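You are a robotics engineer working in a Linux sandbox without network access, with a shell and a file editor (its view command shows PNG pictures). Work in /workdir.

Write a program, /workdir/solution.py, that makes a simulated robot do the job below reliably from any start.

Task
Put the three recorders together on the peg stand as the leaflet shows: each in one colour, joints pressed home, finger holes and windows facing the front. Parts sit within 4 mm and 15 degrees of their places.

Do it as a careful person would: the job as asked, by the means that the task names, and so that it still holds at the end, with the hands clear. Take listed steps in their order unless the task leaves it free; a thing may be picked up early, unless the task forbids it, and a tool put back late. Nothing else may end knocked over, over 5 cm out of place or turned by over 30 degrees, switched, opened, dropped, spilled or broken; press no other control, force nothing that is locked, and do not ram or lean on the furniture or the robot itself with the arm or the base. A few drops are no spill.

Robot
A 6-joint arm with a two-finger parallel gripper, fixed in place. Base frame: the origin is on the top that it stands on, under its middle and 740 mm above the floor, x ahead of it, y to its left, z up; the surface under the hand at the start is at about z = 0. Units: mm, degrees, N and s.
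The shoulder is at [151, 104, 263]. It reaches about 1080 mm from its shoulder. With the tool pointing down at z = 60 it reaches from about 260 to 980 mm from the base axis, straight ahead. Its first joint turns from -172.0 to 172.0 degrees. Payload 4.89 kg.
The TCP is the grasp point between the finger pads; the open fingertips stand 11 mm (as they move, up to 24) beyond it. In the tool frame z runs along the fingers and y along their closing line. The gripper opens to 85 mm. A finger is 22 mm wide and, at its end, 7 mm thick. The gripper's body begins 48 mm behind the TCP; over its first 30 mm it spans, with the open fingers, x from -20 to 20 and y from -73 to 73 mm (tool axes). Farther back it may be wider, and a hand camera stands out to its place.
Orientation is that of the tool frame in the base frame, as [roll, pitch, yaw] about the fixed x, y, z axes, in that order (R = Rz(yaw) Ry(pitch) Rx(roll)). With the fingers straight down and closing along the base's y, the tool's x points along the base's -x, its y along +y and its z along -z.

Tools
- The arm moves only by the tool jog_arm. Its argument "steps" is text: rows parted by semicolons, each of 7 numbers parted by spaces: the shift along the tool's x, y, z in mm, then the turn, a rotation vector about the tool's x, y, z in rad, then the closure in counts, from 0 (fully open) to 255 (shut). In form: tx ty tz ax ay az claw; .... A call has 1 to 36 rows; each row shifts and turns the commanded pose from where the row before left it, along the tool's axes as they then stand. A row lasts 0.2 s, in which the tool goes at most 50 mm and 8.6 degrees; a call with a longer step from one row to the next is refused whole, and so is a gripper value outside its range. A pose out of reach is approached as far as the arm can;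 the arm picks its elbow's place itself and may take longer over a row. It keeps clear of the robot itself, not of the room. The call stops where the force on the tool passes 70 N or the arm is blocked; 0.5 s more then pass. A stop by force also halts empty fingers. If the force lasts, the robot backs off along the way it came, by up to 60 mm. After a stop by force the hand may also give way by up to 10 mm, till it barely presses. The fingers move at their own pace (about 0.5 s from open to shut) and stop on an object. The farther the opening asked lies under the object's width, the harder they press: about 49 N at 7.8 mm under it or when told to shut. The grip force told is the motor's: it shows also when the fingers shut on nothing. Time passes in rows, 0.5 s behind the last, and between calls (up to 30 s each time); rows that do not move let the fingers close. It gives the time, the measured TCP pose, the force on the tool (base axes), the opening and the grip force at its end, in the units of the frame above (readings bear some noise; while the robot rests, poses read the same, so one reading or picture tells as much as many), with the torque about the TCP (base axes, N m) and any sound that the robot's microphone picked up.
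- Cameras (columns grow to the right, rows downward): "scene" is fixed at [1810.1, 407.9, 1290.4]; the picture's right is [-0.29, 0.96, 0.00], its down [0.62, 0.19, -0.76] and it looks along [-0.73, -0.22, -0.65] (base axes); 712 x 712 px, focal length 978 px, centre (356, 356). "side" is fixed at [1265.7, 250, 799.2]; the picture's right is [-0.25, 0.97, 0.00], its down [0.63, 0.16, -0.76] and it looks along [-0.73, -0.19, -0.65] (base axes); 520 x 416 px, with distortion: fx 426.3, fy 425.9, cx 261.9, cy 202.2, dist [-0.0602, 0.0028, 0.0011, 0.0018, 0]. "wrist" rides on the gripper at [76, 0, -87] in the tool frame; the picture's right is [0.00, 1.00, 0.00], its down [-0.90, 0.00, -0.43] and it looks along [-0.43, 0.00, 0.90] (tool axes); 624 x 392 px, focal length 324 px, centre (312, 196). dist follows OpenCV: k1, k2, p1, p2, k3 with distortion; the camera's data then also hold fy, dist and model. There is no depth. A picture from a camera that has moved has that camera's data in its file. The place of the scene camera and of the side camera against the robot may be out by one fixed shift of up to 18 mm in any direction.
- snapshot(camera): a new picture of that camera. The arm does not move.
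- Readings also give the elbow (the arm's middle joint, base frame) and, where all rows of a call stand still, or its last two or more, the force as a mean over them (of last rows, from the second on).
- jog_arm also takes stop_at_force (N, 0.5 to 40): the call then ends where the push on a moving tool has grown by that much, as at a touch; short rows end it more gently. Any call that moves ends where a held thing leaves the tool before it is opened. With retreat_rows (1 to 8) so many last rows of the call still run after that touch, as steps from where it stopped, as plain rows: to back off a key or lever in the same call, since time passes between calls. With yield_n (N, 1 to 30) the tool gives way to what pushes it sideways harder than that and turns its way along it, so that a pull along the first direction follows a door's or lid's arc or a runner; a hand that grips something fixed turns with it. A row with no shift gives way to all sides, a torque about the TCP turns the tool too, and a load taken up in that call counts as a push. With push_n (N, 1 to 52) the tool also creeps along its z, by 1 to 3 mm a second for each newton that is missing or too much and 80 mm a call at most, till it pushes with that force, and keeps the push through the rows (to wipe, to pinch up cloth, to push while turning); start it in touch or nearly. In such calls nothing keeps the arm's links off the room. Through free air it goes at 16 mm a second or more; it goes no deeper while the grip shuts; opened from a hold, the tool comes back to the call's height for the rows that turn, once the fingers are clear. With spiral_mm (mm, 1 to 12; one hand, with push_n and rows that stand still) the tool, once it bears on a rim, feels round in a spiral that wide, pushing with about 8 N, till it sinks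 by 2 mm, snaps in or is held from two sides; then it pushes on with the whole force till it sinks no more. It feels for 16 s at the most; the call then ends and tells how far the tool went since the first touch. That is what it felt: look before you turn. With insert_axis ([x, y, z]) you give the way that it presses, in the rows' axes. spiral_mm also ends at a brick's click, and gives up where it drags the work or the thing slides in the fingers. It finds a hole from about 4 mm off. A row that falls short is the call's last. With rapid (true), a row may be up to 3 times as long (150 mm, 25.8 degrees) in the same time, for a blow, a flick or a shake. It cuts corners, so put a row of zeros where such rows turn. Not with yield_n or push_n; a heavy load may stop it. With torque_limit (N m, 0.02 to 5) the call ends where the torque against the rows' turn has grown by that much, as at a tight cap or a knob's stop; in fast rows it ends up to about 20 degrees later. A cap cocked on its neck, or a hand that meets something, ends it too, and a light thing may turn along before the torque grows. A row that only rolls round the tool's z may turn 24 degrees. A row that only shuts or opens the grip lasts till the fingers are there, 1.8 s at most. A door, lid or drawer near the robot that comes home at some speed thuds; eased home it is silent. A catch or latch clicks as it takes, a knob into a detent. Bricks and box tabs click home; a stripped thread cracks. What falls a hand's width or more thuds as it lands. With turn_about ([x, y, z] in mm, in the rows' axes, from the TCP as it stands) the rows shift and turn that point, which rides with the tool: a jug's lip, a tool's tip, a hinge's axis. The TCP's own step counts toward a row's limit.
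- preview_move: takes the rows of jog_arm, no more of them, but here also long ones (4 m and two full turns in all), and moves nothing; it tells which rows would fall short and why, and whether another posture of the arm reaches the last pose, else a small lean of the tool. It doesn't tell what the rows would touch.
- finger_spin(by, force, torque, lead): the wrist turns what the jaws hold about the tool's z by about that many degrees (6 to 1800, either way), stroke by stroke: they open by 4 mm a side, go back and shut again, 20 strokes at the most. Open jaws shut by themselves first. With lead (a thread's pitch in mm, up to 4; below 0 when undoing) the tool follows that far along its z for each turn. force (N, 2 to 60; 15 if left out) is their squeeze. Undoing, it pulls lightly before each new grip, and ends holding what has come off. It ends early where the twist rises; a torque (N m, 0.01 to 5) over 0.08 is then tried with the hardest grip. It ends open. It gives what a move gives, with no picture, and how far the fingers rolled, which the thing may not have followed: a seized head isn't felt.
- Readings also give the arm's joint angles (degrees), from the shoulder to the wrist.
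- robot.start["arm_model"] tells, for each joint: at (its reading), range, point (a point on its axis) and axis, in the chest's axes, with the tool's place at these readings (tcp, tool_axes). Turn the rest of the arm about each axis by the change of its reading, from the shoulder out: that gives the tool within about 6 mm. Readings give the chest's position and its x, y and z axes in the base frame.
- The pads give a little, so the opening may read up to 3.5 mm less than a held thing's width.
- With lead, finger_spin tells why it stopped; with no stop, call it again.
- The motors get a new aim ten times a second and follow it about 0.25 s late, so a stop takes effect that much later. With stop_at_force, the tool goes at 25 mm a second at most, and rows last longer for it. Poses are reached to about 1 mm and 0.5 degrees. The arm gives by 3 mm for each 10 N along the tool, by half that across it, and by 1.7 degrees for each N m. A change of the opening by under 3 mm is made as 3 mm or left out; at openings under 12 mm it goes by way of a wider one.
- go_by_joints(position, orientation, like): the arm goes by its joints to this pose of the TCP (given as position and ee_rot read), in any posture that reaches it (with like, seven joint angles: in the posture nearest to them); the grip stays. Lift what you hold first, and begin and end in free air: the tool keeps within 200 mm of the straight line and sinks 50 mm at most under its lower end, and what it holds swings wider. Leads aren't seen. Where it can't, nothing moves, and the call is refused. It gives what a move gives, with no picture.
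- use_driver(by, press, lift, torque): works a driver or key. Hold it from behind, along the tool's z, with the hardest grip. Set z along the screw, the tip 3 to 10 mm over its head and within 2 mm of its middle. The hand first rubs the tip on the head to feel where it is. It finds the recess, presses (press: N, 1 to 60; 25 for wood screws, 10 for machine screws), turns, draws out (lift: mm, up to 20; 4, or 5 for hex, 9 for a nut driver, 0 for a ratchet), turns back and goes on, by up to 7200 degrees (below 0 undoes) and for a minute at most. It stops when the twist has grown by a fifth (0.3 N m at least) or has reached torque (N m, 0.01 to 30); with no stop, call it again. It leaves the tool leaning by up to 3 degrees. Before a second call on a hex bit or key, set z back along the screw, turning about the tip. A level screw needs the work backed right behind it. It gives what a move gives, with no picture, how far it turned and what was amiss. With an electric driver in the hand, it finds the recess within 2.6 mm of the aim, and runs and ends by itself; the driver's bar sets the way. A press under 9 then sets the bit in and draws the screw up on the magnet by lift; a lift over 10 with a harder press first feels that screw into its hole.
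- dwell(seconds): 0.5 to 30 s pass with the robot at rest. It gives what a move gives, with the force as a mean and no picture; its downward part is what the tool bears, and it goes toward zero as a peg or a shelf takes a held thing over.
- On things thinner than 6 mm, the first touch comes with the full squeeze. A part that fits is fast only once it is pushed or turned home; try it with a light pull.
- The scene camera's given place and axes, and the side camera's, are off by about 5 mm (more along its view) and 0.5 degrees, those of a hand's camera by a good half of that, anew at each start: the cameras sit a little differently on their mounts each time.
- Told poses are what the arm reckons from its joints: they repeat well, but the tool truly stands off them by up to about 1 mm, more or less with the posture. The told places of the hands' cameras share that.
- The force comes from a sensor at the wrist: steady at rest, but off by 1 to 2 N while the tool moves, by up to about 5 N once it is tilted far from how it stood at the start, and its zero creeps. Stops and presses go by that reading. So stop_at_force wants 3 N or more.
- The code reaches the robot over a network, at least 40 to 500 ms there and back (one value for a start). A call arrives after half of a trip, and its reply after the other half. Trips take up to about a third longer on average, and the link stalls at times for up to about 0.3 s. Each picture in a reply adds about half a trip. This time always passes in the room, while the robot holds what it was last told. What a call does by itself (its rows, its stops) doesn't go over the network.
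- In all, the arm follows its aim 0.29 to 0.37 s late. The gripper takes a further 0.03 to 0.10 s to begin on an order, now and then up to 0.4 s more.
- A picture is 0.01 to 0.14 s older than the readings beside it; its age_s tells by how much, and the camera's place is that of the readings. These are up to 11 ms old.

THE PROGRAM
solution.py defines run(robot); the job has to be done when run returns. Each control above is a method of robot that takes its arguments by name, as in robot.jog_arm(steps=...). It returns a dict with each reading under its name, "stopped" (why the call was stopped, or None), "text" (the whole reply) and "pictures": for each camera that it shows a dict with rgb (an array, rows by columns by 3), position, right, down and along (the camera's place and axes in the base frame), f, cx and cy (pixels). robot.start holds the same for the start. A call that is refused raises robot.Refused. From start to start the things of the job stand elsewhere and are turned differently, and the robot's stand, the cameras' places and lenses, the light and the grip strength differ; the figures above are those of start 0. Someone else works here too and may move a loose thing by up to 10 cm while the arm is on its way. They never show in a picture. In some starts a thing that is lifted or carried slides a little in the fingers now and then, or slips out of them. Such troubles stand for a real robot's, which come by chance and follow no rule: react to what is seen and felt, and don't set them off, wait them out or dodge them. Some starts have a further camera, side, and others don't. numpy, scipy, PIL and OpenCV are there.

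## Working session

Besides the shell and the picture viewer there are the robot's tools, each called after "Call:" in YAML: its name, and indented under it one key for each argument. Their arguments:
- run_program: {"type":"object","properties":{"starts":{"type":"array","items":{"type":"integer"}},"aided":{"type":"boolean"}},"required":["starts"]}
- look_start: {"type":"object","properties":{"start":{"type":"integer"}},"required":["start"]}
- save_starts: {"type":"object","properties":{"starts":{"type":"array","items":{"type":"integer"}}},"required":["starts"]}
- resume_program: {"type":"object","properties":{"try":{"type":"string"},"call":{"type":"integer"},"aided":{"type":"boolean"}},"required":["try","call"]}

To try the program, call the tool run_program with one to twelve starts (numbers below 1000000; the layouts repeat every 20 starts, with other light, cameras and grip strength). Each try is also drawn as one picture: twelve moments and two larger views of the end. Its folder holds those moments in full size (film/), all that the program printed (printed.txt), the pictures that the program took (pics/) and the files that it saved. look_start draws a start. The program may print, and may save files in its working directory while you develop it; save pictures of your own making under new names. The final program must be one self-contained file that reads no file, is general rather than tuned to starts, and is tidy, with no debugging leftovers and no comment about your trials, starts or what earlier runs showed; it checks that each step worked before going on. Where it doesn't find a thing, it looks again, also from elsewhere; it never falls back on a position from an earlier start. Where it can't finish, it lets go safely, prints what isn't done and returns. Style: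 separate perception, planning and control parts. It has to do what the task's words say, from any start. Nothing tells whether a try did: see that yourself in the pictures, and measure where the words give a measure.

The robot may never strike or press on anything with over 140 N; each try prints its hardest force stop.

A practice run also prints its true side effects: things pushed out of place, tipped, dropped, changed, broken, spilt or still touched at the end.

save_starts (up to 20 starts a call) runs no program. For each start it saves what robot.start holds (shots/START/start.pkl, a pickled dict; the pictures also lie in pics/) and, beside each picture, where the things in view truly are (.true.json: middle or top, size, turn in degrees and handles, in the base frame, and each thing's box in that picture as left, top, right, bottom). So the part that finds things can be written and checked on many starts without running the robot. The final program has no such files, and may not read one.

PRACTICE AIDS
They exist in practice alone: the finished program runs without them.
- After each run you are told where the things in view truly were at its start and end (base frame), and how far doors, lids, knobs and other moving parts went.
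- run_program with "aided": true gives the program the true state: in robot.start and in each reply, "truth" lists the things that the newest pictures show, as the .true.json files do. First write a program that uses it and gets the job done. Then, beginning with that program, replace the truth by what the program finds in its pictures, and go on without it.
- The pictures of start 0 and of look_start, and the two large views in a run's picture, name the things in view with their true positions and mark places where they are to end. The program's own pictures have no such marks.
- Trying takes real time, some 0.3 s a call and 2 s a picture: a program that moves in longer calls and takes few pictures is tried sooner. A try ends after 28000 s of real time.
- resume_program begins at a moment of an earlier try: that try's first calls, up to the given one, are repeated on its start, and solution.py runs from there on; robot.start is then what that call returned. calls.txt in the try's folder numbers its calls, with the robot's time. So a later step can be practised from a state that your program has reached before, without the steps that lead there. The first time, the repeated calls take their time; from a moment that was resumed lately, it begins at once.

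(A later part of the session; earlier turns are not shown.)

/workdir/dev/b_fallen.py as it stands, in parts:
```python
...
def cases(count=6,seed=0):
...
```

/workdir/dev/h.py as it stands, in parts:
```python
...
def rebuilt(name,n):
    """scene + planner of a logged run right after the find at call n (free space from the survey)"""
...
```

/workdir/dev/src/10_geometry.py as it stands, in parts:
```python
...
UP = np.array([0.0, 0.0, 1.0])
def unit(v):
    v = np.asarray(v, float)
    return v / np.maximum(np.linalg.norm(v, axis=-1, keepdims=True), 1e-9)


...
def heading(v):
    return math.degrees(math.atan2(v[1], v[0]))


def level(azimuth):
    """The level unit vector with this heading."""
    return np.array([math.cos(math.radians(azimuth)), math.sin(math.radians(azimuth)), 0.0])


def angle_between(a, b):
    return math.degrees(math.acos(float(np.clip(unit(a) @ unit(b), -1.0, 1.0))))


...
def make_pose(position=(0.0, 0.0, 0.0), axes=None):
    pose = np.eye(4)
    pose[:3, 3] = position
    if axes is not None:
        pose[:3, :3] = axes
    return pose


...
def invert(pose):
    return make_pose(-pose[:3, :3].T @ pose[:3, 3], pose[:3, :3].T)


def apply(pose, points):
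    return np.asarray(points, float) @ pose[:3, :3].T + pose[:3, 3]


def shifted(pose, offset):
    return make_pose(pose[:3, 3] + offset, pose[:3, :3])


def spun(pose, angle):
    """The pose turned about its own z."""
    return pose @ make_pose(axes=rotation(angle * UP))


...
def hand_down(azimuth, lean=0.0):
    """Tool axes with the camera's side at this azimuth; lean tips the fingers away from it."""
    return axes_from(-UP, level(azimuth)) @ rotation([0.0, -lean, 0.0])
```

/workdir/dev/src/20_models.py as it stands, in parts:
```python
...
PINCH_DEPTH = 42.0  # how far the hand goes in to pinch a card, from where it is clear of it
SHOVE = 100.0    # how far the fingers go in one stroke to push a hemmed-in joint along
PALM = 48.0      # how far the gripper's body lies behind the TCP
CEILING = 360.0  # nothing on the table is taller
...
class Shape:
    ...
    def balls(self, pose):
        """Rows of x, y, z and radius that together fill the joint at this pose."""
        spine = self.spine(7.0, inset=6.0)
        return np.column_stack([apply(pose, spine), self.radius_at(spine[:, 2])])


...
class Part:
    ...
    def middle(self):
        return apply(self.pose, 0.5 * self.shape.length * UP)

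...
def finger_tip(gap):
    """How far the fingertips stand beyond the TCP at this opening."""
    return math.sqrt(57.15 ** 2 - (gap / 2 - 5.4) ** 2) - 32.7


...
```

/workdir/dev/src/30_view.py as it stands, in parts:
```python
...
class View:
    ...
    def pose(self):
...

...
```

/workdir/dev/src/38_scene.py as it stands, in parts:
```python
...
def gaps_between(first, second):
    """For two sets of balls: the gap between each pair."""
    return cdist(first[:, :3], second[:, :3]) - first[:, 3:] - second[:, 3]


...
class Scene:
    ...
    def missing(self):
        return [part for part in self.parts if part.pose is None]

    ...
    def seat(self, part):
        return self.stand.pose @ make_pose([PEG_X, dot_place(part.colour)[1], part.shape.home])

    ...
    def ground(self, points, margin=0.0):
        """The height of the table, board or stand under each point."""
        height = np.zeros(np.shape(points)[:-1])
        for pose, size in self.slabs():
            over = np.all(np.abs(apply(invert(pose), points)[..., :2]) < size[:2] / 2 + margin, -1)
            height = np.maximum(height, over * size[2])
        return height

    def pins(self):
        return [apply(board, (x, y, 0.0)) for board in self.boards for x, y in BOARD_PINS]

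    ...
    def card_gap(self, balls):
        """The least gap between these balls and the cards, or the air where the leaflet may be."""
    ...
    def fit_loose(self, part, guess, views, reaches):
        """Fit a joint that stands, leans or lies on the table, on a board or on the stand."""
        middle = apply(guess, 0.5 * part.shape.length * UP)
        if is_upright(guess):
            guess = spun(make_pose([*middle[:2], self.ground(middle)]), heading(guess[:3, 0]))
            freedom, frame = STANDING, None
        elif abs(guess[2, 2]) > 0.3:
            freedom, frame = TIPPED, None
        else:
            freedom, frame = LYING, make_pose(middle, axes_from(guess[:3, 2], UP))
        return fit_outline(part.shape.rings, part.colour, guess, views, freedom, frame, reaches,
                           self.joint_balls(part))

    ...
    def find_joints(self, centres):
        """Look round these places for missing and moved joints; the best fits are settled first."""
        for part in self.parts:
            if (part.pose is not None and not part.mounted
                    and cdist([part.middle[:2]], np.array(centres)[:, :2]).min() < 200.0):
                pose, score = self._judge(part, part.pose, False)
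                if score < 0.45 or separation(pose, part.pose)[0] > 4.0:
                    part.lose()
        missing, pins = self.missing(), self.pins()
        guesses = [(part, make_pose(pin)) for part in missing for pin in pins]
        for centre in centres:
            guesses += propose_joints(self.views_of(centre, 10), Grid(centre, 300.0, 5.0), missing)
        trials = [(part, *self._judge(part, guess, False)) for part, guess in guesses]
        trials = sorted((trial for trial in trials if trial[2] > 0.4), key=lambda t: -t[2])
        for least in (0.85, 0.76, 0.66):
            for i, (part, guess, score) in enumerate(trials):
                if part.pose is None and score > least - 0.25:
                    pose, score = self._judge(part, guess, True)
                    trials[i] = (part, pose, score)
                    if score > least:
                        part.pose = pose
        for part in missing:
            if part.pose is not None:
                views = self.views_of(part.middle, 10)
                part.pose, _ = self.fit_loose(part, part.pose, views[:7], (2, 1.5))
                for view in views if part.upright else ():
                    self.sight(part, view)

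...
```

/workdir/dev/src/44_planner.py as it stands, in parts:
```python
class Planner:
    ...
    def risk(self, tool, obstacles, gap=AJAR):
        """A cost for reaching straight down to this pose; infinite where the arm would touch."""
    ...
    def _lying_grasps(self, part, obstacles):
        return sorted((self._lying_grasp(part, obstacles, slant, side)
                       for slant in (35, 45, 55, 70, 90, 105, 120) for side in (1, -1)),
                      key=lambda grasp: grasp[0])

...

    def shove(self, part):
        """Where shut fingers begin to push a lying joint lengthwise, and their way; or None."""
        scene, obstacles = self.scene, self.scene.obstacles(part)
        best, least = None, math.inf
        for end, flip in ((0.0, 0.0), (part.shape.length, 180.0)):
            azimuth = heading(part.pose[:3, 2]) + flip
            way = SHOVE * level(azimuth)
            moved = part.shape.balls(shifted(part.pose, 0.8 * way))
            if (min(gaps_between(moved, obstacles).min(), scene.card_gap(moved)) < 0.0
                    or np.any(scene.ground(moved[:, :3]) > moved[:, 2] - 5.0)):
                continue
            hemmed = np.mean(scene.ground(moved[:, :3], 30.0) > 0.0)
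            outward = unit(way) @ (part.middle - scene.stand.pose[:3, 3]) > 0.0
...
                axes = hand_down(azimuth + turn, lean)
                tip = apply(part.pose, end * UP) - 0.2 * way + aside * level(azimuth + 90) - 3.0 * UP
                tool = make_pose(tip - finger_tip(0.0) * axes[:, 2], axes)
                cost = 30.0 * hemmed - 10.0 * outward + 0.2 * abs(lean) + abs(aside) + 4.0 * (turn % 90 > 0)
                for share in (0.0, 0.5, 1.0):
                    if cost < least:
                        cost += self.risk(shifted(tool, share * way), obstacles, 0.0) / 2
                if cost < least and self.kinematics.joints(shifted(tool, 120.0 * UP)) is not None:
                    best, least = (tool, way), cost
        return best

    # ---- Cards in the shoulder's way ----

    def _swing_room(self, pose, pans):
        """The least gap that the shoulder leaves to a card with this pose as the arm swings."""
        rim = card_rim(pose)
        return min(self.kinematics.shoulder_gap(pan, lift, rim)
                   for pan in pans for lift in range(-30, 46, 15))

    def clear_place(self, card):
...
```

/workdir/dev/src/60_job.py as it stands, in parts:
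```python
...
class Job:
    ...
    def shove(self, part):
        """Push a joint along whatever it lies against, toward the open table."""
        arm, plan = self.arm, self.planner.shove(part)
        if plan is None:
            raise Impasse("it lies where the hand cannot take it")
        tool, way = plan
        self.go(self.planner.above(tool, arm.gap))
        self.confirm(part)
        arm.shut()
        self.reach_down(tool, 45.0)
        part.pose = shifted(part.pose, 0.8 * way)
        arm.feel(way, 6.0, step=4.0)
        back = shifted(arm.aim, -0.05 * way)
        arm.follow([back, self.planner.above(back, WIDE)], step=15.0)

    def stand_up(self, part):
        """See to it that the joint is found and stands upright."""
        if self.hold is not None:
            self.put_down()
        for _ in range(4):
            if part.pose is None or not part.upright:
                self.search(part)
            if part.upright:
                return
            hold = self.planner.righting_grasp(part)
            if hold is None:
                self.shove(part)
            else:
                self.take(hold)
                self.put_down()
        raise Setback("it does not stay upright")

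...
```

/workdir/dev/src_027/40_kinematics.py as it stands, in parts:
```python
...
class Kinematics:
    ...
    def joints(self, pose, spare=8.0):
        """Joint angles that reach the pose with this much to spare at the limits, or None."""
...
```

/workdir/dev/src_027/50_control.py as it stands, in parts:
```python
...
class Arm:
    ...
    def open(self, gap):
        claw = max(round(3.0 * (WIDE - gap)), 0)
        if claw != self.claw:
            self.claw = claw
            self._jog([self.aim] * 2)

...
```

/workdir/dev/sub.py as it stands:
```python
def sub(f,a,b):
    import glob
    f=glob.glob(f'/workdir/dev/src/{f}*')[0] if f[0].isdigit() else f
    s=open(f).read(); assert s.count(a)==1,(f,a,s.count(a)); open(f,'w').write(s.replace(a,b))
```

```bash
cd /workdir/dev; export OMP_NUM_THREADS=1 OPENBLAS_NUM_THREADS=1; cat > e.py <<'E'
from sub import sub
sub('38','''            guess = spun(make_pose([*middle[:2], self.ground(middle)]), heading(guess[:3, 0]))
''','''            guess = spun(make_pose([*middle[:2], self.footing(part, middle)]), heading(guess[:3, 0]))
''')
sub('38','''    def pins(self):
''','''    def footing(self, part, place):
        """The height at which a loose joint stands here: on the ground or in the mouth of its seat."""
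        if np.linalg.norm((place - self.seat(part)[:3, 3])[:2]) < 8.0:
            return part.shape.home + part.shape.travel - 5.0
        return self.ground(place)

    def pins(self):
''')
sub('38','''        missing, pins = self.missing(), self.pins()
        guesses = [(part, make_pose(pin)) for part in missing for pin in pins]
''','''        missing = self.missing()
        guesses = [(part, make_pose(place)) for part in missing
                   for place in self.pins() + [self.seat(part)[:3, 3]]]
''')
s=open('src/44_planner.py').read()
a=s.index('    def shove(self'); b=s.index("    # ---- Cards in the")
s=s[:a]+'''    def _pusher(self, tip, way, obstacles, least):
        """The cost, if it is less, and the first pose for moving the shut fingers' tip this way."""
        best = None
        for turn, lean, aside in itertools.product(range(0, 360, 30), range(-48, 49, 12), (0, 6, -6)):
            axes = hand_down(heading(way) + turn, lean)
            tool = make_pose(tip + aside * level(heading(way) + 90) - finger_tip(0.0) * axes[:, 2], axes)
            cost = 0.2 * abs(lean) + abs(aside) + 4.0 * (turn % 90 > 0)
            for share in (0.0, 0.5, 1.0):
                if cost < least:
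                    cost += self.risk(shifted(tool, share * way), obstacles, 0.0) / 2
            if cost < least and self.kinematics.joints(shifted(tool, 120.0 * UP)) is not None:
                best, least = tool, cost
        return least, best

    def shove(self, part):
        """Where shut fingers begin to push a lying joint lengthwise, and their way; or None."""
        scene, obstacles = self.scene, self.scene.obstacles(part)
        ends = apply(part.pose, np.outer([0.0, part.shape.length], UP))
        best, least = None, math.inf
        for (rear, front), stroke in itertools.product((ends, ends[::-1]), (120, 90, 60, 30)):
            ahead = level(heading(front - rear))
            moved = part.shape.balls(shifted(part.pose, stroke * ahead))
            if (min(gaps_between(moved, obstacles).min(), scene.card_gap(moved)) < 0.0
                    or np.any(scene.ground(moved[:, :3]) > moved[:, 2] - 5.0)):
                continue
            hemmed = np.mean(scene.ground(moved[:, :3], 20.0) > 0.0)
            drawback = 200.0 * max(hemmed, 0.6) - 0.3 * stroke * np.sign(hemmed - 0.6)
            way = (stroke + 20.0) * ahead
            cost, tool = self._pusher(rear - 20.0 * ahead - 3.0 * UP, way, obstacles, least - drawback)
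            if tool is not None:
                best, least = (tool, way), cost + drawback
        return best

'''+s[b:]
open('src/44_planner.py','w').write(s)
sub('20','''SHOVE = 100.0    # how far the fingers go in one stroke to push a hemmed-in joint along
''','')
sub('60','''        for _ in range(4):
            if part.pose is None or not part.upright:''','''        for _ in range(6):
            if part.pose is None or not part.upright:''')
sub('60','-0.05 * way','-5.0 * unit(way)')
sub('60','shifted(part.pose, 0.8 * way)','shifted(part.pose, way)')
E
python e.py; cat > a.py <<'E'
from b_fallen import *
def sim(S,P,part):
    o=[]
    for k in range(5):
        if P._lying_grasps(part,S.obstacles(part))[0][1] is not None: return o+['GRASP']
        t=time.time(); p=P.shove(part)
        if p is None: return o+[None]
        part.pose=shifted(part.pose,p[1]-15*unit(p[1])); o.append((round(p[1]@S.stand.pose[:3,1]),round(angle_between(p[0][:3,2],-UP)),round(time.time()-t)))
    return o
for name,n in (('030_start801',378),('030_start801',399),('030_start801',418),('030_start812',405),('030_start812',427)):
    S,P,M,R=rebuilt(name,n); print(name,n,sim(S,P,M[0]),flush=True)
for s,kind,S,P,part in cases():
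    loc=apply(invert(S.stand.pose),part.middle).round()
    if kind=='edge' and S.ground(part.middle,45)>0:
        r=sim(S,P,part)
        if len(r)>1 or r[0] is None: print(s,part.shape.name,loc,r,flush=True)
E
timeout 575 python a.py
```

```text
030_start801 378 [(140, 48, 1), 'GRASP']
030_start801 399 [(80, 36, 2), 'GRASP']
030_start801 418 [(-49, 48, 2), (79, 36, 2), (49, 48, 1), None]
030_start812 405 [(50, 0, 3), (-50, 48, 4), (50, 0, 5), (-50, 48, 3), (50, 0, 3)]
030_start812 427 [(-50, 48, 4), (-50, 48, 4), (50, 0, 4), (-50, 48, 4), (50, 0, 4)]
1 head [71. 52. 16.] [(110, 48, 1), 'GRASP']
1 head [-71.  71.  16.] [(-140, 12, 2), (-50, 12, 2), None]
4 head [-71.  54.  16.] [(110, 24, 1), 'GRASP']
4 head [-71. -35.  16.] [(-140, 12, 1), 'GRASP']
8 foot [ -90. -128.   15.] [(50, 12, 2), 'GRASP']
8 middle [67. 67. 12.] [(50, 0, 1), 'GRASP']
8 head [ 71. 115.  16.] [(50, 48, 0), 'GRASP']
9 middle [ 83. 263.  12.] [(104, 36, 2), 'GRASP']
10 head [71. 94. 16.] [(-140, 48, 1), (-140, 48, 0), 'GRASP']
11 middle [67. 81. 12.] [(80, 36, 0), 'GRASP']
11 head [ 71. 115.  16.] [(50, 48, 1), 'GRASP']
14 middle [  17. -157.   12.] [(0, 36, 1), 'GRASP']
14 head [71. 79. 16.] [(50, 48, 2), None]
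14 head [71. 68. 16.] [(80, 48, 1), 'GRASP']
```

```bash
cd /workdir; ls; ls dev dev/src; wc -l dev/src/*; cat dev/build.sh
```

```text
dev
pics
runs
shots
solution.py
start0
dev:
a.py
acc.pkl
b_board.py
b_card2.py
b_cards.py
b_drops.py
b_fallen.py
b_find.py
b_front.py
b_held.py
b_held2.py
b_leaf.py
b_mnt.py
b_plan.py
b_scene.py
b_scene_old.py
b_sh.py
b_slip.py
b_sway.py
b_tq.py
b_turn.py
b_twist.py
base.py
build.sh
c1.py
c2.py
c3.py
c4.py
c5.py
c6.py
c7.py
c8.py
c9.py
cal0.py
calls.py
e.py
g.py
h.py
l.sh
m.py
mont.py
o.png
res.pkl
sc0.png
sc1.png
sc2.png
sc3.png
sc4.png
sc_0.pkl
sc_1.pkl
sc_10.pkl
sc_11.pkl
sc_12.pkl
sc_14.pkl
sc_2.pkl
sc_3.pkl
sc_4.pkl
sc_5.pkl
sc_7.pkl
sc_8.pkl
sc_9.pkl
src
src_026
src_027
src_before_cards
sub.py
survey_collect.py
t.py
u.py
v_sight.py
x_c2.py
x_cards.py
x_fault.py
x_log.py
x_ov.py
x_prev.py
x_sh.py
x_sweep.py
x_tmp.py
z.png

dev/src:
10_geometry.py
20_models.py
30_view.py
32_stand.py
34_fit.py
36_detect.py
38_scene.py
40_kinematics.py
44_planner.py
50_control.py
60_job.py
   118 dev/src/10_geometry.py
   200 dev/src/20_models.py
   109 dev/src/30_view.py
   129 dev/src/32_stand.py
   188 dev/src/34_fit.py
   221 dev/src/36_detect.py
   267 dev/src/38_scene.py
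   110 dev/src/40_kinematics.py
   342 dev/src/44_planner.py
   131 dev/src/50_control.py
   518 dev/src/60_job.py
  2333 total
#!/bin/bash
# usage: build.sh [tail.py]
cd /workdir; cat dev/src/*.py > solution.py; [ -n "$1" ] && cat $1 >> solution.py; python -c "import ast;ast.parse(open('/workdir/solution.py').read())"
```

```bash
cd /workdir; cat dev/src/10_geometry.py dev/src/20_models.py dev/src/30_view.py dev/src/32_stand.py
```

```text
"""Assemble three recorders on their peg stand: feet first, then middles, then heads.

Parts of this file: geometry and models, perception, planning, control, and the job itself.
Lengths are in mm, angles in degrees, forces in N. A pose is a 4 x 4 matrix in the base frame.
"""
import contextlib
import functools
import itertools
import math
from dataclasses import dataclass

import cv2
import numpy as np
from scipy import ndimage
from scipy.optimize import least_squares
from scipy.spatial.distance import cdist
from scipy.spatial.transform import Rotation

# ======================================================================================
# Geometry
# ======================================================================================

UP = np.array([0.0, 0.0, 1.0])


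def unit(v):
    v = np.asarray(v, float)
    return v / np.maximum(np.linalg.norm(v, axis=-1, keepdims=True), 1e-9)


def wrap(angle):
    return (angle + 180.0) % 360.0 - 180.0


def heading(v):
    return math.degrees(math.atan2(v[1], v[0]))


def level(azimuth):
    """The level unit vector with this heading."""
    return np.array([math.cos(math.radians(azimuth)), math.sin(math.radians(azimuth)), 0.0])


def angle_between(a, b):
    return math.degrees(math.acos(float(np.clip(unit(a) @ unit(b), -1.0, 1.0))))


def rotation(vector):
    """Rotation matrix of a rotation vector in degrees."""
    return cv2.Rodrigues(np.radians(np.asarray(vector, float)))[0]


def turn_between(a, b):
    """Rotation vector in degrees, in the axes of pose a, that leads to pose b."""
    return Rotation.from_matrix(a[:3, :3].T @ b[:3, :3]).as_rotvec(degrees=True)


def make_pose(position=(0.0, 0.0, 0.0), axes=None):
    pose = np.eye(4)
    pose[:3, 3] = position
    if axes is not None:
        pose[:3, :3] = axes
    return pose


def axes_from(z, x_hint):
    z = unit(z)
    x = unit(x_hint - (x_hint @ z) * z)
    return np.column_stack([x, np.cross(z, x), z])


def invert(pose):
    return make_pose(-pose[:3, :3].T @ pose[:3, 3], pose[:3, :3].T)


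def apply(pose, points):
    return np.asarray(points, float) @ pose[:3, :3].T + pose[:3, 3]


def shifted(pose, offset):
    return make_pose(pose[:3, 3] + offset, pose[:3, :3])


def spun(pose, angle):
    """The pose turned about its own z."""
    return pose @ make_pose(axes=rotation(angle * UP))


def blend(a, b, share):
    return make_pose(a[:3, 3] + share * (b[:3, 3] - a[:3, 3]),
                     a[:3, :3] @ rotation(share * turn_between(a, b)))


def separation(a, b):
    """Distance and angle between two poses."""
    return np.linalg.norm(a[:3, 3] - b[:3, 3]), np.linalg.norm(turn_between(a, b))


def is_upright(pose):
    return angle_between(pose[:3, 2], UP) < 6.0


def line(a, b, step, turn=7.5):
    """Poses from a (left out) to b, at most step and turn apart."""
    distance, angle = separation(a, b)
    count = max(1, math.ceil(distance / step), math.ceil(angle / turn))
    return [blend(a, b, (i + 1) / count) for i in range(count)]


def box_corners(low, high):
    return np.array(list(itertools.product(*zip(low, high))), float)


def hand_down(azimuth, lean=0.0):
    """Tool axes with the camera's side at this azimuth; lean tips the fingers away from it."""
    return axes_from(-UP, level(azimuth)) @ rotation([0.0, -lean, 0.0])


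# ======================================================================================
# Models of the things and of the hand
# ======================================================================================

COLOURS = ("red", "ivory", "blue")
WOOD = np.array([148.0, 119.0, 82.0])  # the table top's red, green and blue in plain light

# The stand's frame lies on the table under its middle, with x toward the front.
STAND_SIZE = np.array([110.0, 290.0, 23.0])
PEG_PITCH, PEG_X, PEG_TOP, PEG_RADIUS = 95.0, -8.0, 98.0, 3.5
MOUTH_PLAY, PEG_PLAY = 1.0, 2.0  # how far off a joint finds its mouth, and a middle passes the peg
DOT_X, DOT_RADIUS = 24.0, 8.4
BOARD_SIZE = np.array([190.0, 125.0, 12.0])
BOARD_PINS = [(x, y) for x in (-70.0, 0.0, 70.0) for y in (-37.5, 37.5)]
PIN_TOP, PIN_RADIUS = 42.0, 3.0
# The leaflet and cards like it lean back. A card's frame lies in the middle of its lower edge.
CARD_WIDTH, CARD_RISE = 420.0, np.array([-152.0, 0.0, 265.0])
CARD_LIFTS = (0.0, 76.0)  # that edge rests on the table or is raised on a foot
WIDE, AJAR = 85.0, 46.0  # openings of the gripper: for looking, and for reaching round a joint
CAMERA = np.array([76.0, 0.0, -87.0])  # the wrist camera's place in the tool's frame
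PINCH_DEPTH = 42.0  # how far the hand goes in to pinch a card, from where it is clear of it
PALM = 48.0      # how far the gripper's body lies behind the TCP
CEILING = 360.0  # nothing on the table is taller


@dataclass(eq=False)
class Shape:
    """A recorder joint: z runs up its bore from the lower end, x points to its front."""

    name: str
    sections: np.ndarray  # rows: z, half depth (x), half width (y), offset to the front
    marks: list           # dark holes and windows: z, angle, half height, half width, is round
    bore: float           # radius of the opening in the top
    home: float           # height of the lower end over the table, once pressed home
    travel: float         # how far it overlaps what it is pushed onto
    grip: float           # height of the TCP on the joint, when it is held from above
    firm: float           # the push under which it is home even if no snap is heard

    def __post_init__(self):
        self.sections = np.array([s if len(s) == 4 else (s[0], s[1], s[1], 0.0)
                                  for s in self.sections], float)
        self.length = self.sections[-1, 0]
        self.radius = self.sections[:, 2].max()
        around = np.linspace(0.0, 2 * np.pi, 28, endpoint=False)
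        z, depth, width, offset = (column[:, None] for column in self.sections.T)
        self.rings = np.stack([offset + depth * np.cos(around), width * np.sin(around),
                               z + 0.0 * around], -1)

    def radius_at(self, z):
        return np.interp(z, self.sections[:, 0], self.sections[:, 2])

    def spine(self, spacing, inset=0.0):
        z = np.linspace(inset, self.length - inset, math.ceil(self.length / spacing) + 1)
        return np.outer(z, UP)

    def balls(self, pose):
        """Rows of x, y, z and radius that together fill the joint at this pose."""
        spine = self.spine(7.0, inset=6.0)
        return np.column_stack([apply(pose, spine), self.radius_at(spine[:, 2])])


FOOT = Shape("foot",
             [(0, 15.1), (3, 15.1), (8, 13.3), (15, 11.0), (35, 11.2), (41, 13.9), (57, 14.0),
              (62, 13.0)],
             [(27.0, 14.5, 3.1, 3.1, True), (27.0, -18.5, 2.2, 2.2, True)],
             bore=8.8, home=23.0, travel=75.0, grip=54.0, firm=20.0)
MIDDLE = Shape("middle",
               [(0, 7.8), (14.9, 8.2), (15, 10.8), (150, 12.0), (150.1, 9.8), (168, 9.5)],
               [(z, 0.0, 3.0, 3.0, True) for z in (49.5, 68.6, 88.5, 108.5, 127.6)]
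               + [(31.0, 15.0, 2.1, 2.1, True), (31.0, -15.0, 1.7, 1.7, True),
                  (139.5, 180.0, 2.7, 2.7, True)],
               bore=5.8, home=70.0, travel=15.0, grip=122.0, firm=55.0)
HEAD = Shape("head",
             [(0, 14.2), (4, 15.6), (19, 15.6), (27, 13.1), (84, 12.5), (90, 15.3), (96, 15.2),
              (99, 13.4, 13.6, 0.2), (110, 7.8, 11.7, 4.5), (120, 4.6, 9.7, 6.0),
              (128, 2.7, 8.0, 6.5)],
             [(78.4, 0.0, 3.6, 5.0, False)],
             bore=0.0, home=220.0, travel=18.0, grip=82.0, firm=55.0)
SHAPES = (FOOT, MIDDLE, HEAD)


@dataclass(eq=False)
class Part:
    shape: Shape
    colour: str
    pose: np.ndarray = None       # None while it is not known where the joint is
    last_seen: np.ndarray = None
    evidence: np.ndarray = 0.0    # for the heading of its front, summed over pictures
    front_known: bool = False
    mounted: bool = False         # it has been put on its seat
    felt_home: bool = False       # the hand felt it go all the way in

    def __str__(self):
        return f"{self.colour} {self.shape.name} joint"

    @property
    def middle(self):
        return apply(self.pose, 0.5 * self.shape.length * UP)

    @property
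    def upright(self):
        return is_upright(self.pose)

    def lose(self):
        if self.pose is not None:
            self.last_seen = self.middle
        self.pose, self.evidence = None, 0.0
        self.front_known = self.mounted = self.felt_home = False


@dataclass(eq=False)
class Card:
    pose: np.ndarray
    home: np.ndarray = None  # where it belongs, while it has been moved out of the arm's way

    def __str__(self):
        return "card beside the robot"

    @property
    def astray(self):
        return self.home is not None and separation(self.pose, self.home)[0] > 10.0


@dataclass
class Hold:
    """A joint between the fingers, with its pose in the tool's frame."""

    part: Part
    offset: np.ndarray
    origin: np.ndarray = None  # the joint's pose when it was taken
    fits_seat: bool = False    # the hold was chosen for taking the joint to the stand
    misses: int = 0            # how many setbacks there have been with this hold

    @property
    def rise(self):
        """How far the tool has to go up for the fingers to be clear of the joint."""
        if not self.part.upright:
            return 45.0
        return self.part.shape.length - invert(self.offset)[2, 3] + 35.0

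    def tool_for(self, pose):
        """The pose of the tool that has the joint at this pose."""
        return pose @ invert(self.offset)


def centred(offset):
    """A joint's pose in the tool's frame once the pads have drawn it into their middle."""
    flat = np.array([1.0, 0.0, 1.0])
    return make_pose(flat * offset[:3, 3], axes_from(flat * offset[:3, 2], offset[:3, 0]))


def slab(size):
    """The lower and the upper rim of a flat box that lies on the table."""
    rim = np.array([(1, 1), (1, -1), (-1, -1), (-1, 1)]) * size[:2] / 2
    return np.array([[(x, y, z) for x, y in rim] for z in (0.0, size[2])])


def card_points(rows, columns, width=CARD_WIDTH):
    """A grid of points on a card, from its lower edge to its upper one."""
    across = np.linspace(-0.5, 0.5, columns)[:, None] * [0.0, width, 0.0]
    return np.linspace(0.0, 1.0, rows)[:, None, None] * CARD_RISE + across


def card_rim(pose):
    """Small balls along the sides and the upper edge of a card."""
    points = card_points(31, 29)
    rim = apply(pose, np.vstack([points[:, 0], points[-1], points[:, -1]]))
    return np.pad(rim, ((0, 0), (0, 1)), constant_values=1.5)


def finger_tip(gap):
    """How far the fingertips stand beyond the TCP at this opening."""
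    return math.sqrt(57.15 ** 2 - (gap / 2 - 5.4) ** 2) - 32.7


@functools.lru_cache(maxsize=32)
def hand_boxes(gap):
    """Boxes (low and high corner, tool axes) round the hand; the first four are the fingers."""
    g, tip = gap / 2, finger_tip(gap)
    paired = [(11.0, g, g + 7.5, tip - 6, tip),
              (12.5, g, g + 12.5, tip - 42, tip - 6),
              (15.0, g - 2, g + 24, tip - 50, tip - 37),
              (15.0, g - 2, min(g + 37, 74), tip - 62, tip - 42),
              (20.0, 0.0, min(g + 48, 74), -66.0, -PALM),
              (20.0, 0.0, 72.0, -108.0, -62.0)]
    boxes = []
    for half, inner, outer, back, front in paired:
        boxes.append([(-half, inner, back), (half, outer, front)])
        boxes.append([(-half, -outer, back), (half, -inner, front)])
    boxes += [[(-38, -16, -215), (38, 16, -95)], [(-16, -38, -215), (16, 38, -95)],
              [(-29, -29, -215), (29, 29, -95)], [(-50, -19, -124), (-25, 19, -82)],
              [(30, -12, -132), (75, 12, -102)], [(66, -22, -118), (99, 22, -85)]]
    return np.array(boxes, float)


@functools.lru_cache(maxsize=32)
def hand_corners(gap):
    return np.vstack([box_corners(low, high) for low, high in hand_boxes(gap)])


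# ======================================================================================
# Perception
# ======================================================================================


def ramp(value, zero, one):
    return np.clip((value - zero) / (one - zero), 0.0, 1.0)


def sample(image, pixels, outside=0.0):
    """Bilinear samples of an image at an array of (column, row) places."""
    flat = np.asarray(pixels, np.float32).reshape(-1, 2)
    padded = np.zeros((-(-max(len(flat), 1) // 256) * 256, 2), np.float32)
    padded[:len(flat)] = flat
    values = cv2.remap(image, padded.reshape(-1, 256, 2), None, cv2.INTER_LINEAR,
                       borderMode=cv2.BORDER_CONSTANT, borderValue=(outside,) * 4)
    values = values.reshape((-1,) + image.shape[2:])[:len(flat)]
    return values.reshape(np.shape(pixels)[:-1] + image.shape[2:])


def fill_hull(mask, pixels, value=1):
    hull = cv2.convexHull(np.round(np.clip(pixels, -4000, 4000) * 8).astype(np.int32))
    cv2.fillConvexPoly(mask, hull, value, shift=3)


def chroma(rgb):
    """Log ratios red to green and green to blue, and the brightness."""
    logs = np.log(np.asarray(rgb, np.float32) + 4.0)
    return logs[..., 0] - logs[..., 1], logs[..., 1] - logs[..., 2], np.max(rgb, -1)


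def colour_maps(rgb):
    """For each colour, how well each pixel suits it (0 to 1). Ivory also lets pale wood pass."""
    a, b, light = chroma(cv2.GaussianBlur(rgb.astype(np.float32), (0, 0), 0.7))
    return {
        "red": ramp(a - 0.6 * np.abs(b), 0.37, 0.58) * ramp(light, 15, 35),
        "blue": ramp(-a - b, 0.18, 0.45) * ramp(-a, 0.02, 0.16) * ramp(-b, -0.05, 0.08)
        * ramp(light, 15, 35),
        "ivory": ramp(np.abs(a - 0.5 * b), 0.17, 0.1) * ramp(b, -0.12, -0.04) * ramp(b, 0.7, 0.55)
        * ramp(light, 40, 65),
        "brown": ramp(a - 0.6 * b, 0.03, 0.09) * ramp(a - 0.6 * b, 0.75, 0.55) * ramp(b, 0.0, 0.08)
        * ramp(light, 140, 110),
        "paper": ramp(b - np.percentile(b, 80), -0.1, -0.17) * ramp(np.abs(a - 0.08), 0.3, 0.2)
        * ramp(light, 55, 80),
    }


class Camera:
    """What is learnt of the wrist camera: its colour cast, and how it sits off its told place."""

    def __init__(self):
        self.error = np.zeros(6)  # a shift and a turn, in its own axes
        self.correction = np.eye(4)
        self.wood = [np.tile(WOOD, (50, 1))]  # samples of the table top from all its pictures

    def balance(self, rgb):
        """The picture with such gains that the table top gets its plain colour."""
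        patches = cv2.resize(rgb, (40, 25), interpolation=cv2.INTER_AREA).reshape(-1, 3)
        a, b, light = chroma(patches)
        self.wood.append(patches[(np.abs(a - 0.6 * b) < 0.13) & (np.abs(b - 0.4) < 0.25) & (light > 60)])
        return cv2.transform(rgb, np.diag(WOOD / np.median(np.vstack(self.wood), 0)))

    def set_error(self, error):
        self.error = np.array(error)
        self.correction = make_pose(error[:3], rotation(error[3:]))


class View:
    """One picture of the wrist camera, with the pose and opening of the hand that took it."""

    def __init__(self, picture, camera, tool, gap):
        self.rgb = camera.balance(np.ascontiguousarray(picture["rgb"], np.uint8))
        self.camera, self.tool, self.gap = camera, tool, gap
        self.told = make_pose(picture["position"], np.column_stack(
            [picture["right"], picture["down"], picture["along"]]))
        self.focal = float(picture["f"])
        self.centre = np.array([picture["cx"], picture["cy"]]) - 0.5
        self.open = np.zeros(self.rgb.shape[:2], np.uint8)
        self.open[2:-2, 2:-2] = 1
        for low, high in hand_boxes(gap)[:8]:
            grow = np.array([3.0, 2.5, 3.0])
            fill_hull(self.open, self.project(apply(tool, box_corners(low - grow, high + grow))), 0)
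        self.tint = colour_maps(self.rgb)
        self.dots = 0  # how many of the stand's dots it shows

    @property
    def pose(self):
        return self.told @ self.camera.correction

    @property
    def position(self):
        return self.pose[:3, 3]

    def project(self, points):
        pose = self.pose
        local = (np.asarray(points) - pose[:3, 3]) @ pose[:3, :3]
        return self.centre + self.focal * local[..., :2] / np.maximum(local[..., 2:], 5.0)

    def on_level(self, pixels, height):
        """Where the rays through these pixels meet a level plane."""
        pose = self.pose
        rays = ((np.asarray(pixels) - self.centre) / self.focal) @ pose[:3, :2].T + pose[:3, 2]
        return pose[:3, 3] + rays * (height - pose[2, 3]) / np.minimum(rays[..., 2:], -0.05)

    def shows(self, points):
        """Which of the points are in the picture and not behind the fingers."""
        return sample(self.open, self.project(points)) > 0


# ---- The stand, by its three coloured dots ----


def dot_place(colour):
    return np.array([DOT_X, PEG_PITCH * (COLOURS.index(colour) - 1), STAND_SIZE[2]])


def stand_pose(values):
    return make_pose([values[0], values[1], 0.0], rotation(values[2] * UP))


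def measure_dot(view, guess):
    """Colour and centre (pixels) of a round dot on a dark ground near this point, or None."""
    x, y = np.meshgrid(*[np.arange(-13.0, 13.1, 0.5)] * 2)
    offsets, radius = np.stack([x, y, 0.0 * x], -1), np.hypot(x, y)
    core, ring = radius < DOT_RADIUS - 2.5, (radius > DOT_RADIUS + 2.5) & (radius < 13.0)
    centre = guess
    for _ in range(3):
        if not view.shows(centre + offsets[ring]).all():
            return None
        patch = sample(view.rgb, view.project(centre + offsets)).astype(float)
        paint, ground = np.median(patch[core], 0), np.median(patch[ring], 0)
        if paint.max() < ground.max() + 30.0:
            return None
        share = ramp((patch - ground) @ (paint - ground) / np.sum((paint - ground) ** 2), 0.3, 0.7)
        share *= radius < 13.0
        centre = centre + np.tensordot(share, offsets, 2) / share.sum()
    size = math.sqrt(share.sum() * 0.25 / math.pi)
    if abs(size - DOT_RADIUS) > 1.0 or np.abs(share - (radius < size)).sum() > 0.14 * share.sum():
        return None
    a, b, _ = chroma(paint)
    if chroma(ground)[0] > 0.2:
        return None
    return "red" if a > 0.35 else "blue" if a + b < -0.3 else "ivory", view.project(centre)


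def find_dots(view):
    """All dots of the stand's kind that the picture shows: (colour, pixel) pairs."""
    light, dots = view.rgb.max(2), []
    for threshold in (70, 100, 135, 175):
        _, _, stats, centres = cv2.connectedComponentsWithStats((light > threshold) * view.open)
        places = view.on_level(centres[1:], STAND_SIZE[2])
        rays = places - view.position
        expected = (math.pi * (DOT_RADIUS * view.focal) ** 2 * np.abs(rays[:, 2])
                    / np.abs(rays @ view.pose[:3, 2]) ** 3)
        for i in np.flatnonzero(np.abs(np.log(stats[1:, cv2.CC_STAT_AREA] / expected)) < 0.45):
            if expected[i] > 20 and all(np.hypot(*(centres[i + 1] - p)) > 4 for _, p in dots):
                dot = measure_dot(view, places[i])
                if dot:
                    dots.append(dot)
    return dots


def dots_of(stand, view, dots, tolerance):
    """Those of the dots that lie where a stand with this pose has them."""
    return [(colour, pixel) for colour, pixel in dots if np.linalg.norm(
        view.on_level(pixel, STAND_SIZE[2]) - apply(stand, dot_place(colour))) < tolerance]


def stand_from_dots(view, dots):
    """The stand's pose if at least two of its dots are rightly spaced, else None."""
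    best, most = None, 0
    for (first, p), (second, q) in itertools.permutations(dots, 2):
        span = dot_place(second)[1] - dot_place(first)[1]
        a, b = view.on_level(np.array([p, q]), STAND_SIZE[2])
        if span > 0 and abs(np.linalg.norm(b - a) / span - 1.0) < 0.04:
            axes = rotation((heading(b - a) - 90.0) * UP)
            stand = make_pose((a + b - axes @ (dot_place(first) + dot_place(second))) / 2, axes)
            count = len(dots_of(stand, view, dots, 6.0))
            if count > most:
                best, most = stand, count
    return best


class StandTracker:
    """Follows the stand, and calibrates the wrist camera from all the sightings of its dots."""

    def __init__(self, camera):
        self.camera = camera
        self.stays = []  # for each place where the stand has stood: its values and sightings
        self.rumours = []  # poses far from the known one, and from where each was seen
        self.pose = None

    def update(self, view):
        """Take in a picture; tells how many of the stand's dots it shows."""
        found = find_dots(view)
        settled = sum(len(sightings) for _, sightings in self.stays) >= 5
        dots = [] if self.pose is None else dots_of(self.pose, view, found, 2.5 if settled else 16.0)
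        seen = stand_from_dots(view, found)
        if (seen is not None and len(dots_of(seen, view, found, 6.0)) > len(dots)
                and self._believe(seen, view)):
            dots = dots_of(seen, view, found, 6.0)
            self.stays.append((np.array([*seen[:2, 3], heading(seen[:3, 0])]), []))
        if dots:
            self.stays[-1][1].append((view.told, np.array([dot_place(c) for c, _ in dots]),
                                      np.array([(p - view.centre) / view.focal for _, p in dots])))
            self._adjust()
        return len(dots)

    def _believe(self, seen, view):
        """The leaflet shows dots too, so a far jump counts only when seen from two places."""
        if self.pose is None or np.all(np.less(separation(seen, self.pose), (130.0, 45.0))):
            return True
        agreed = any(separation(seen, pose)[0] < 16.0 and np.linalg.norm(view.position - eye) > 60.0
                     for pose, eye in self.rumours)
        self.rumours.append((seen, view.position))
        if agreed:
            self.stays, self.rumours = [stay for stay in self.stays if len(stay[1]) > 1], []
        return agreed

    def _adjust(self):
        def misfit(values):
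            correction = make_pose(values[:3], rotation(values[3:6]))
            errors = [values[:7] / [3.0, 3.0, 3.0, 0.4, 0.4, 0.4, 0.6]]
            for (_, sightings), place in zip(self.stays, values[7:].reshape(-1, 3)):
                stand = shifted(stand_pose(place), values[6] * UP)
                for told, points, rays in sightings:
                    local = apply(invert(told @ correction) @ stand, points)
                    errors.append((local[:, :2] - rays * local[:, 2:]).ravel() / 0.35)
            return np.concatenate(errors)

        first = np.concatenate([self.camera.error, [0.0]] + [values for values, _ in self.stays])
        best = least_squares(misfit, first, loss="soft_l1", f_scale=2.0, max_nfev=12).x
        self.camera.set_error(best[:6])
        for (values, _), place in zip(self.stays, best[7:].reshape(-1, 3)):
            values[:] = place
        self.pose = stand_pose(self.stays[-1][0])
```

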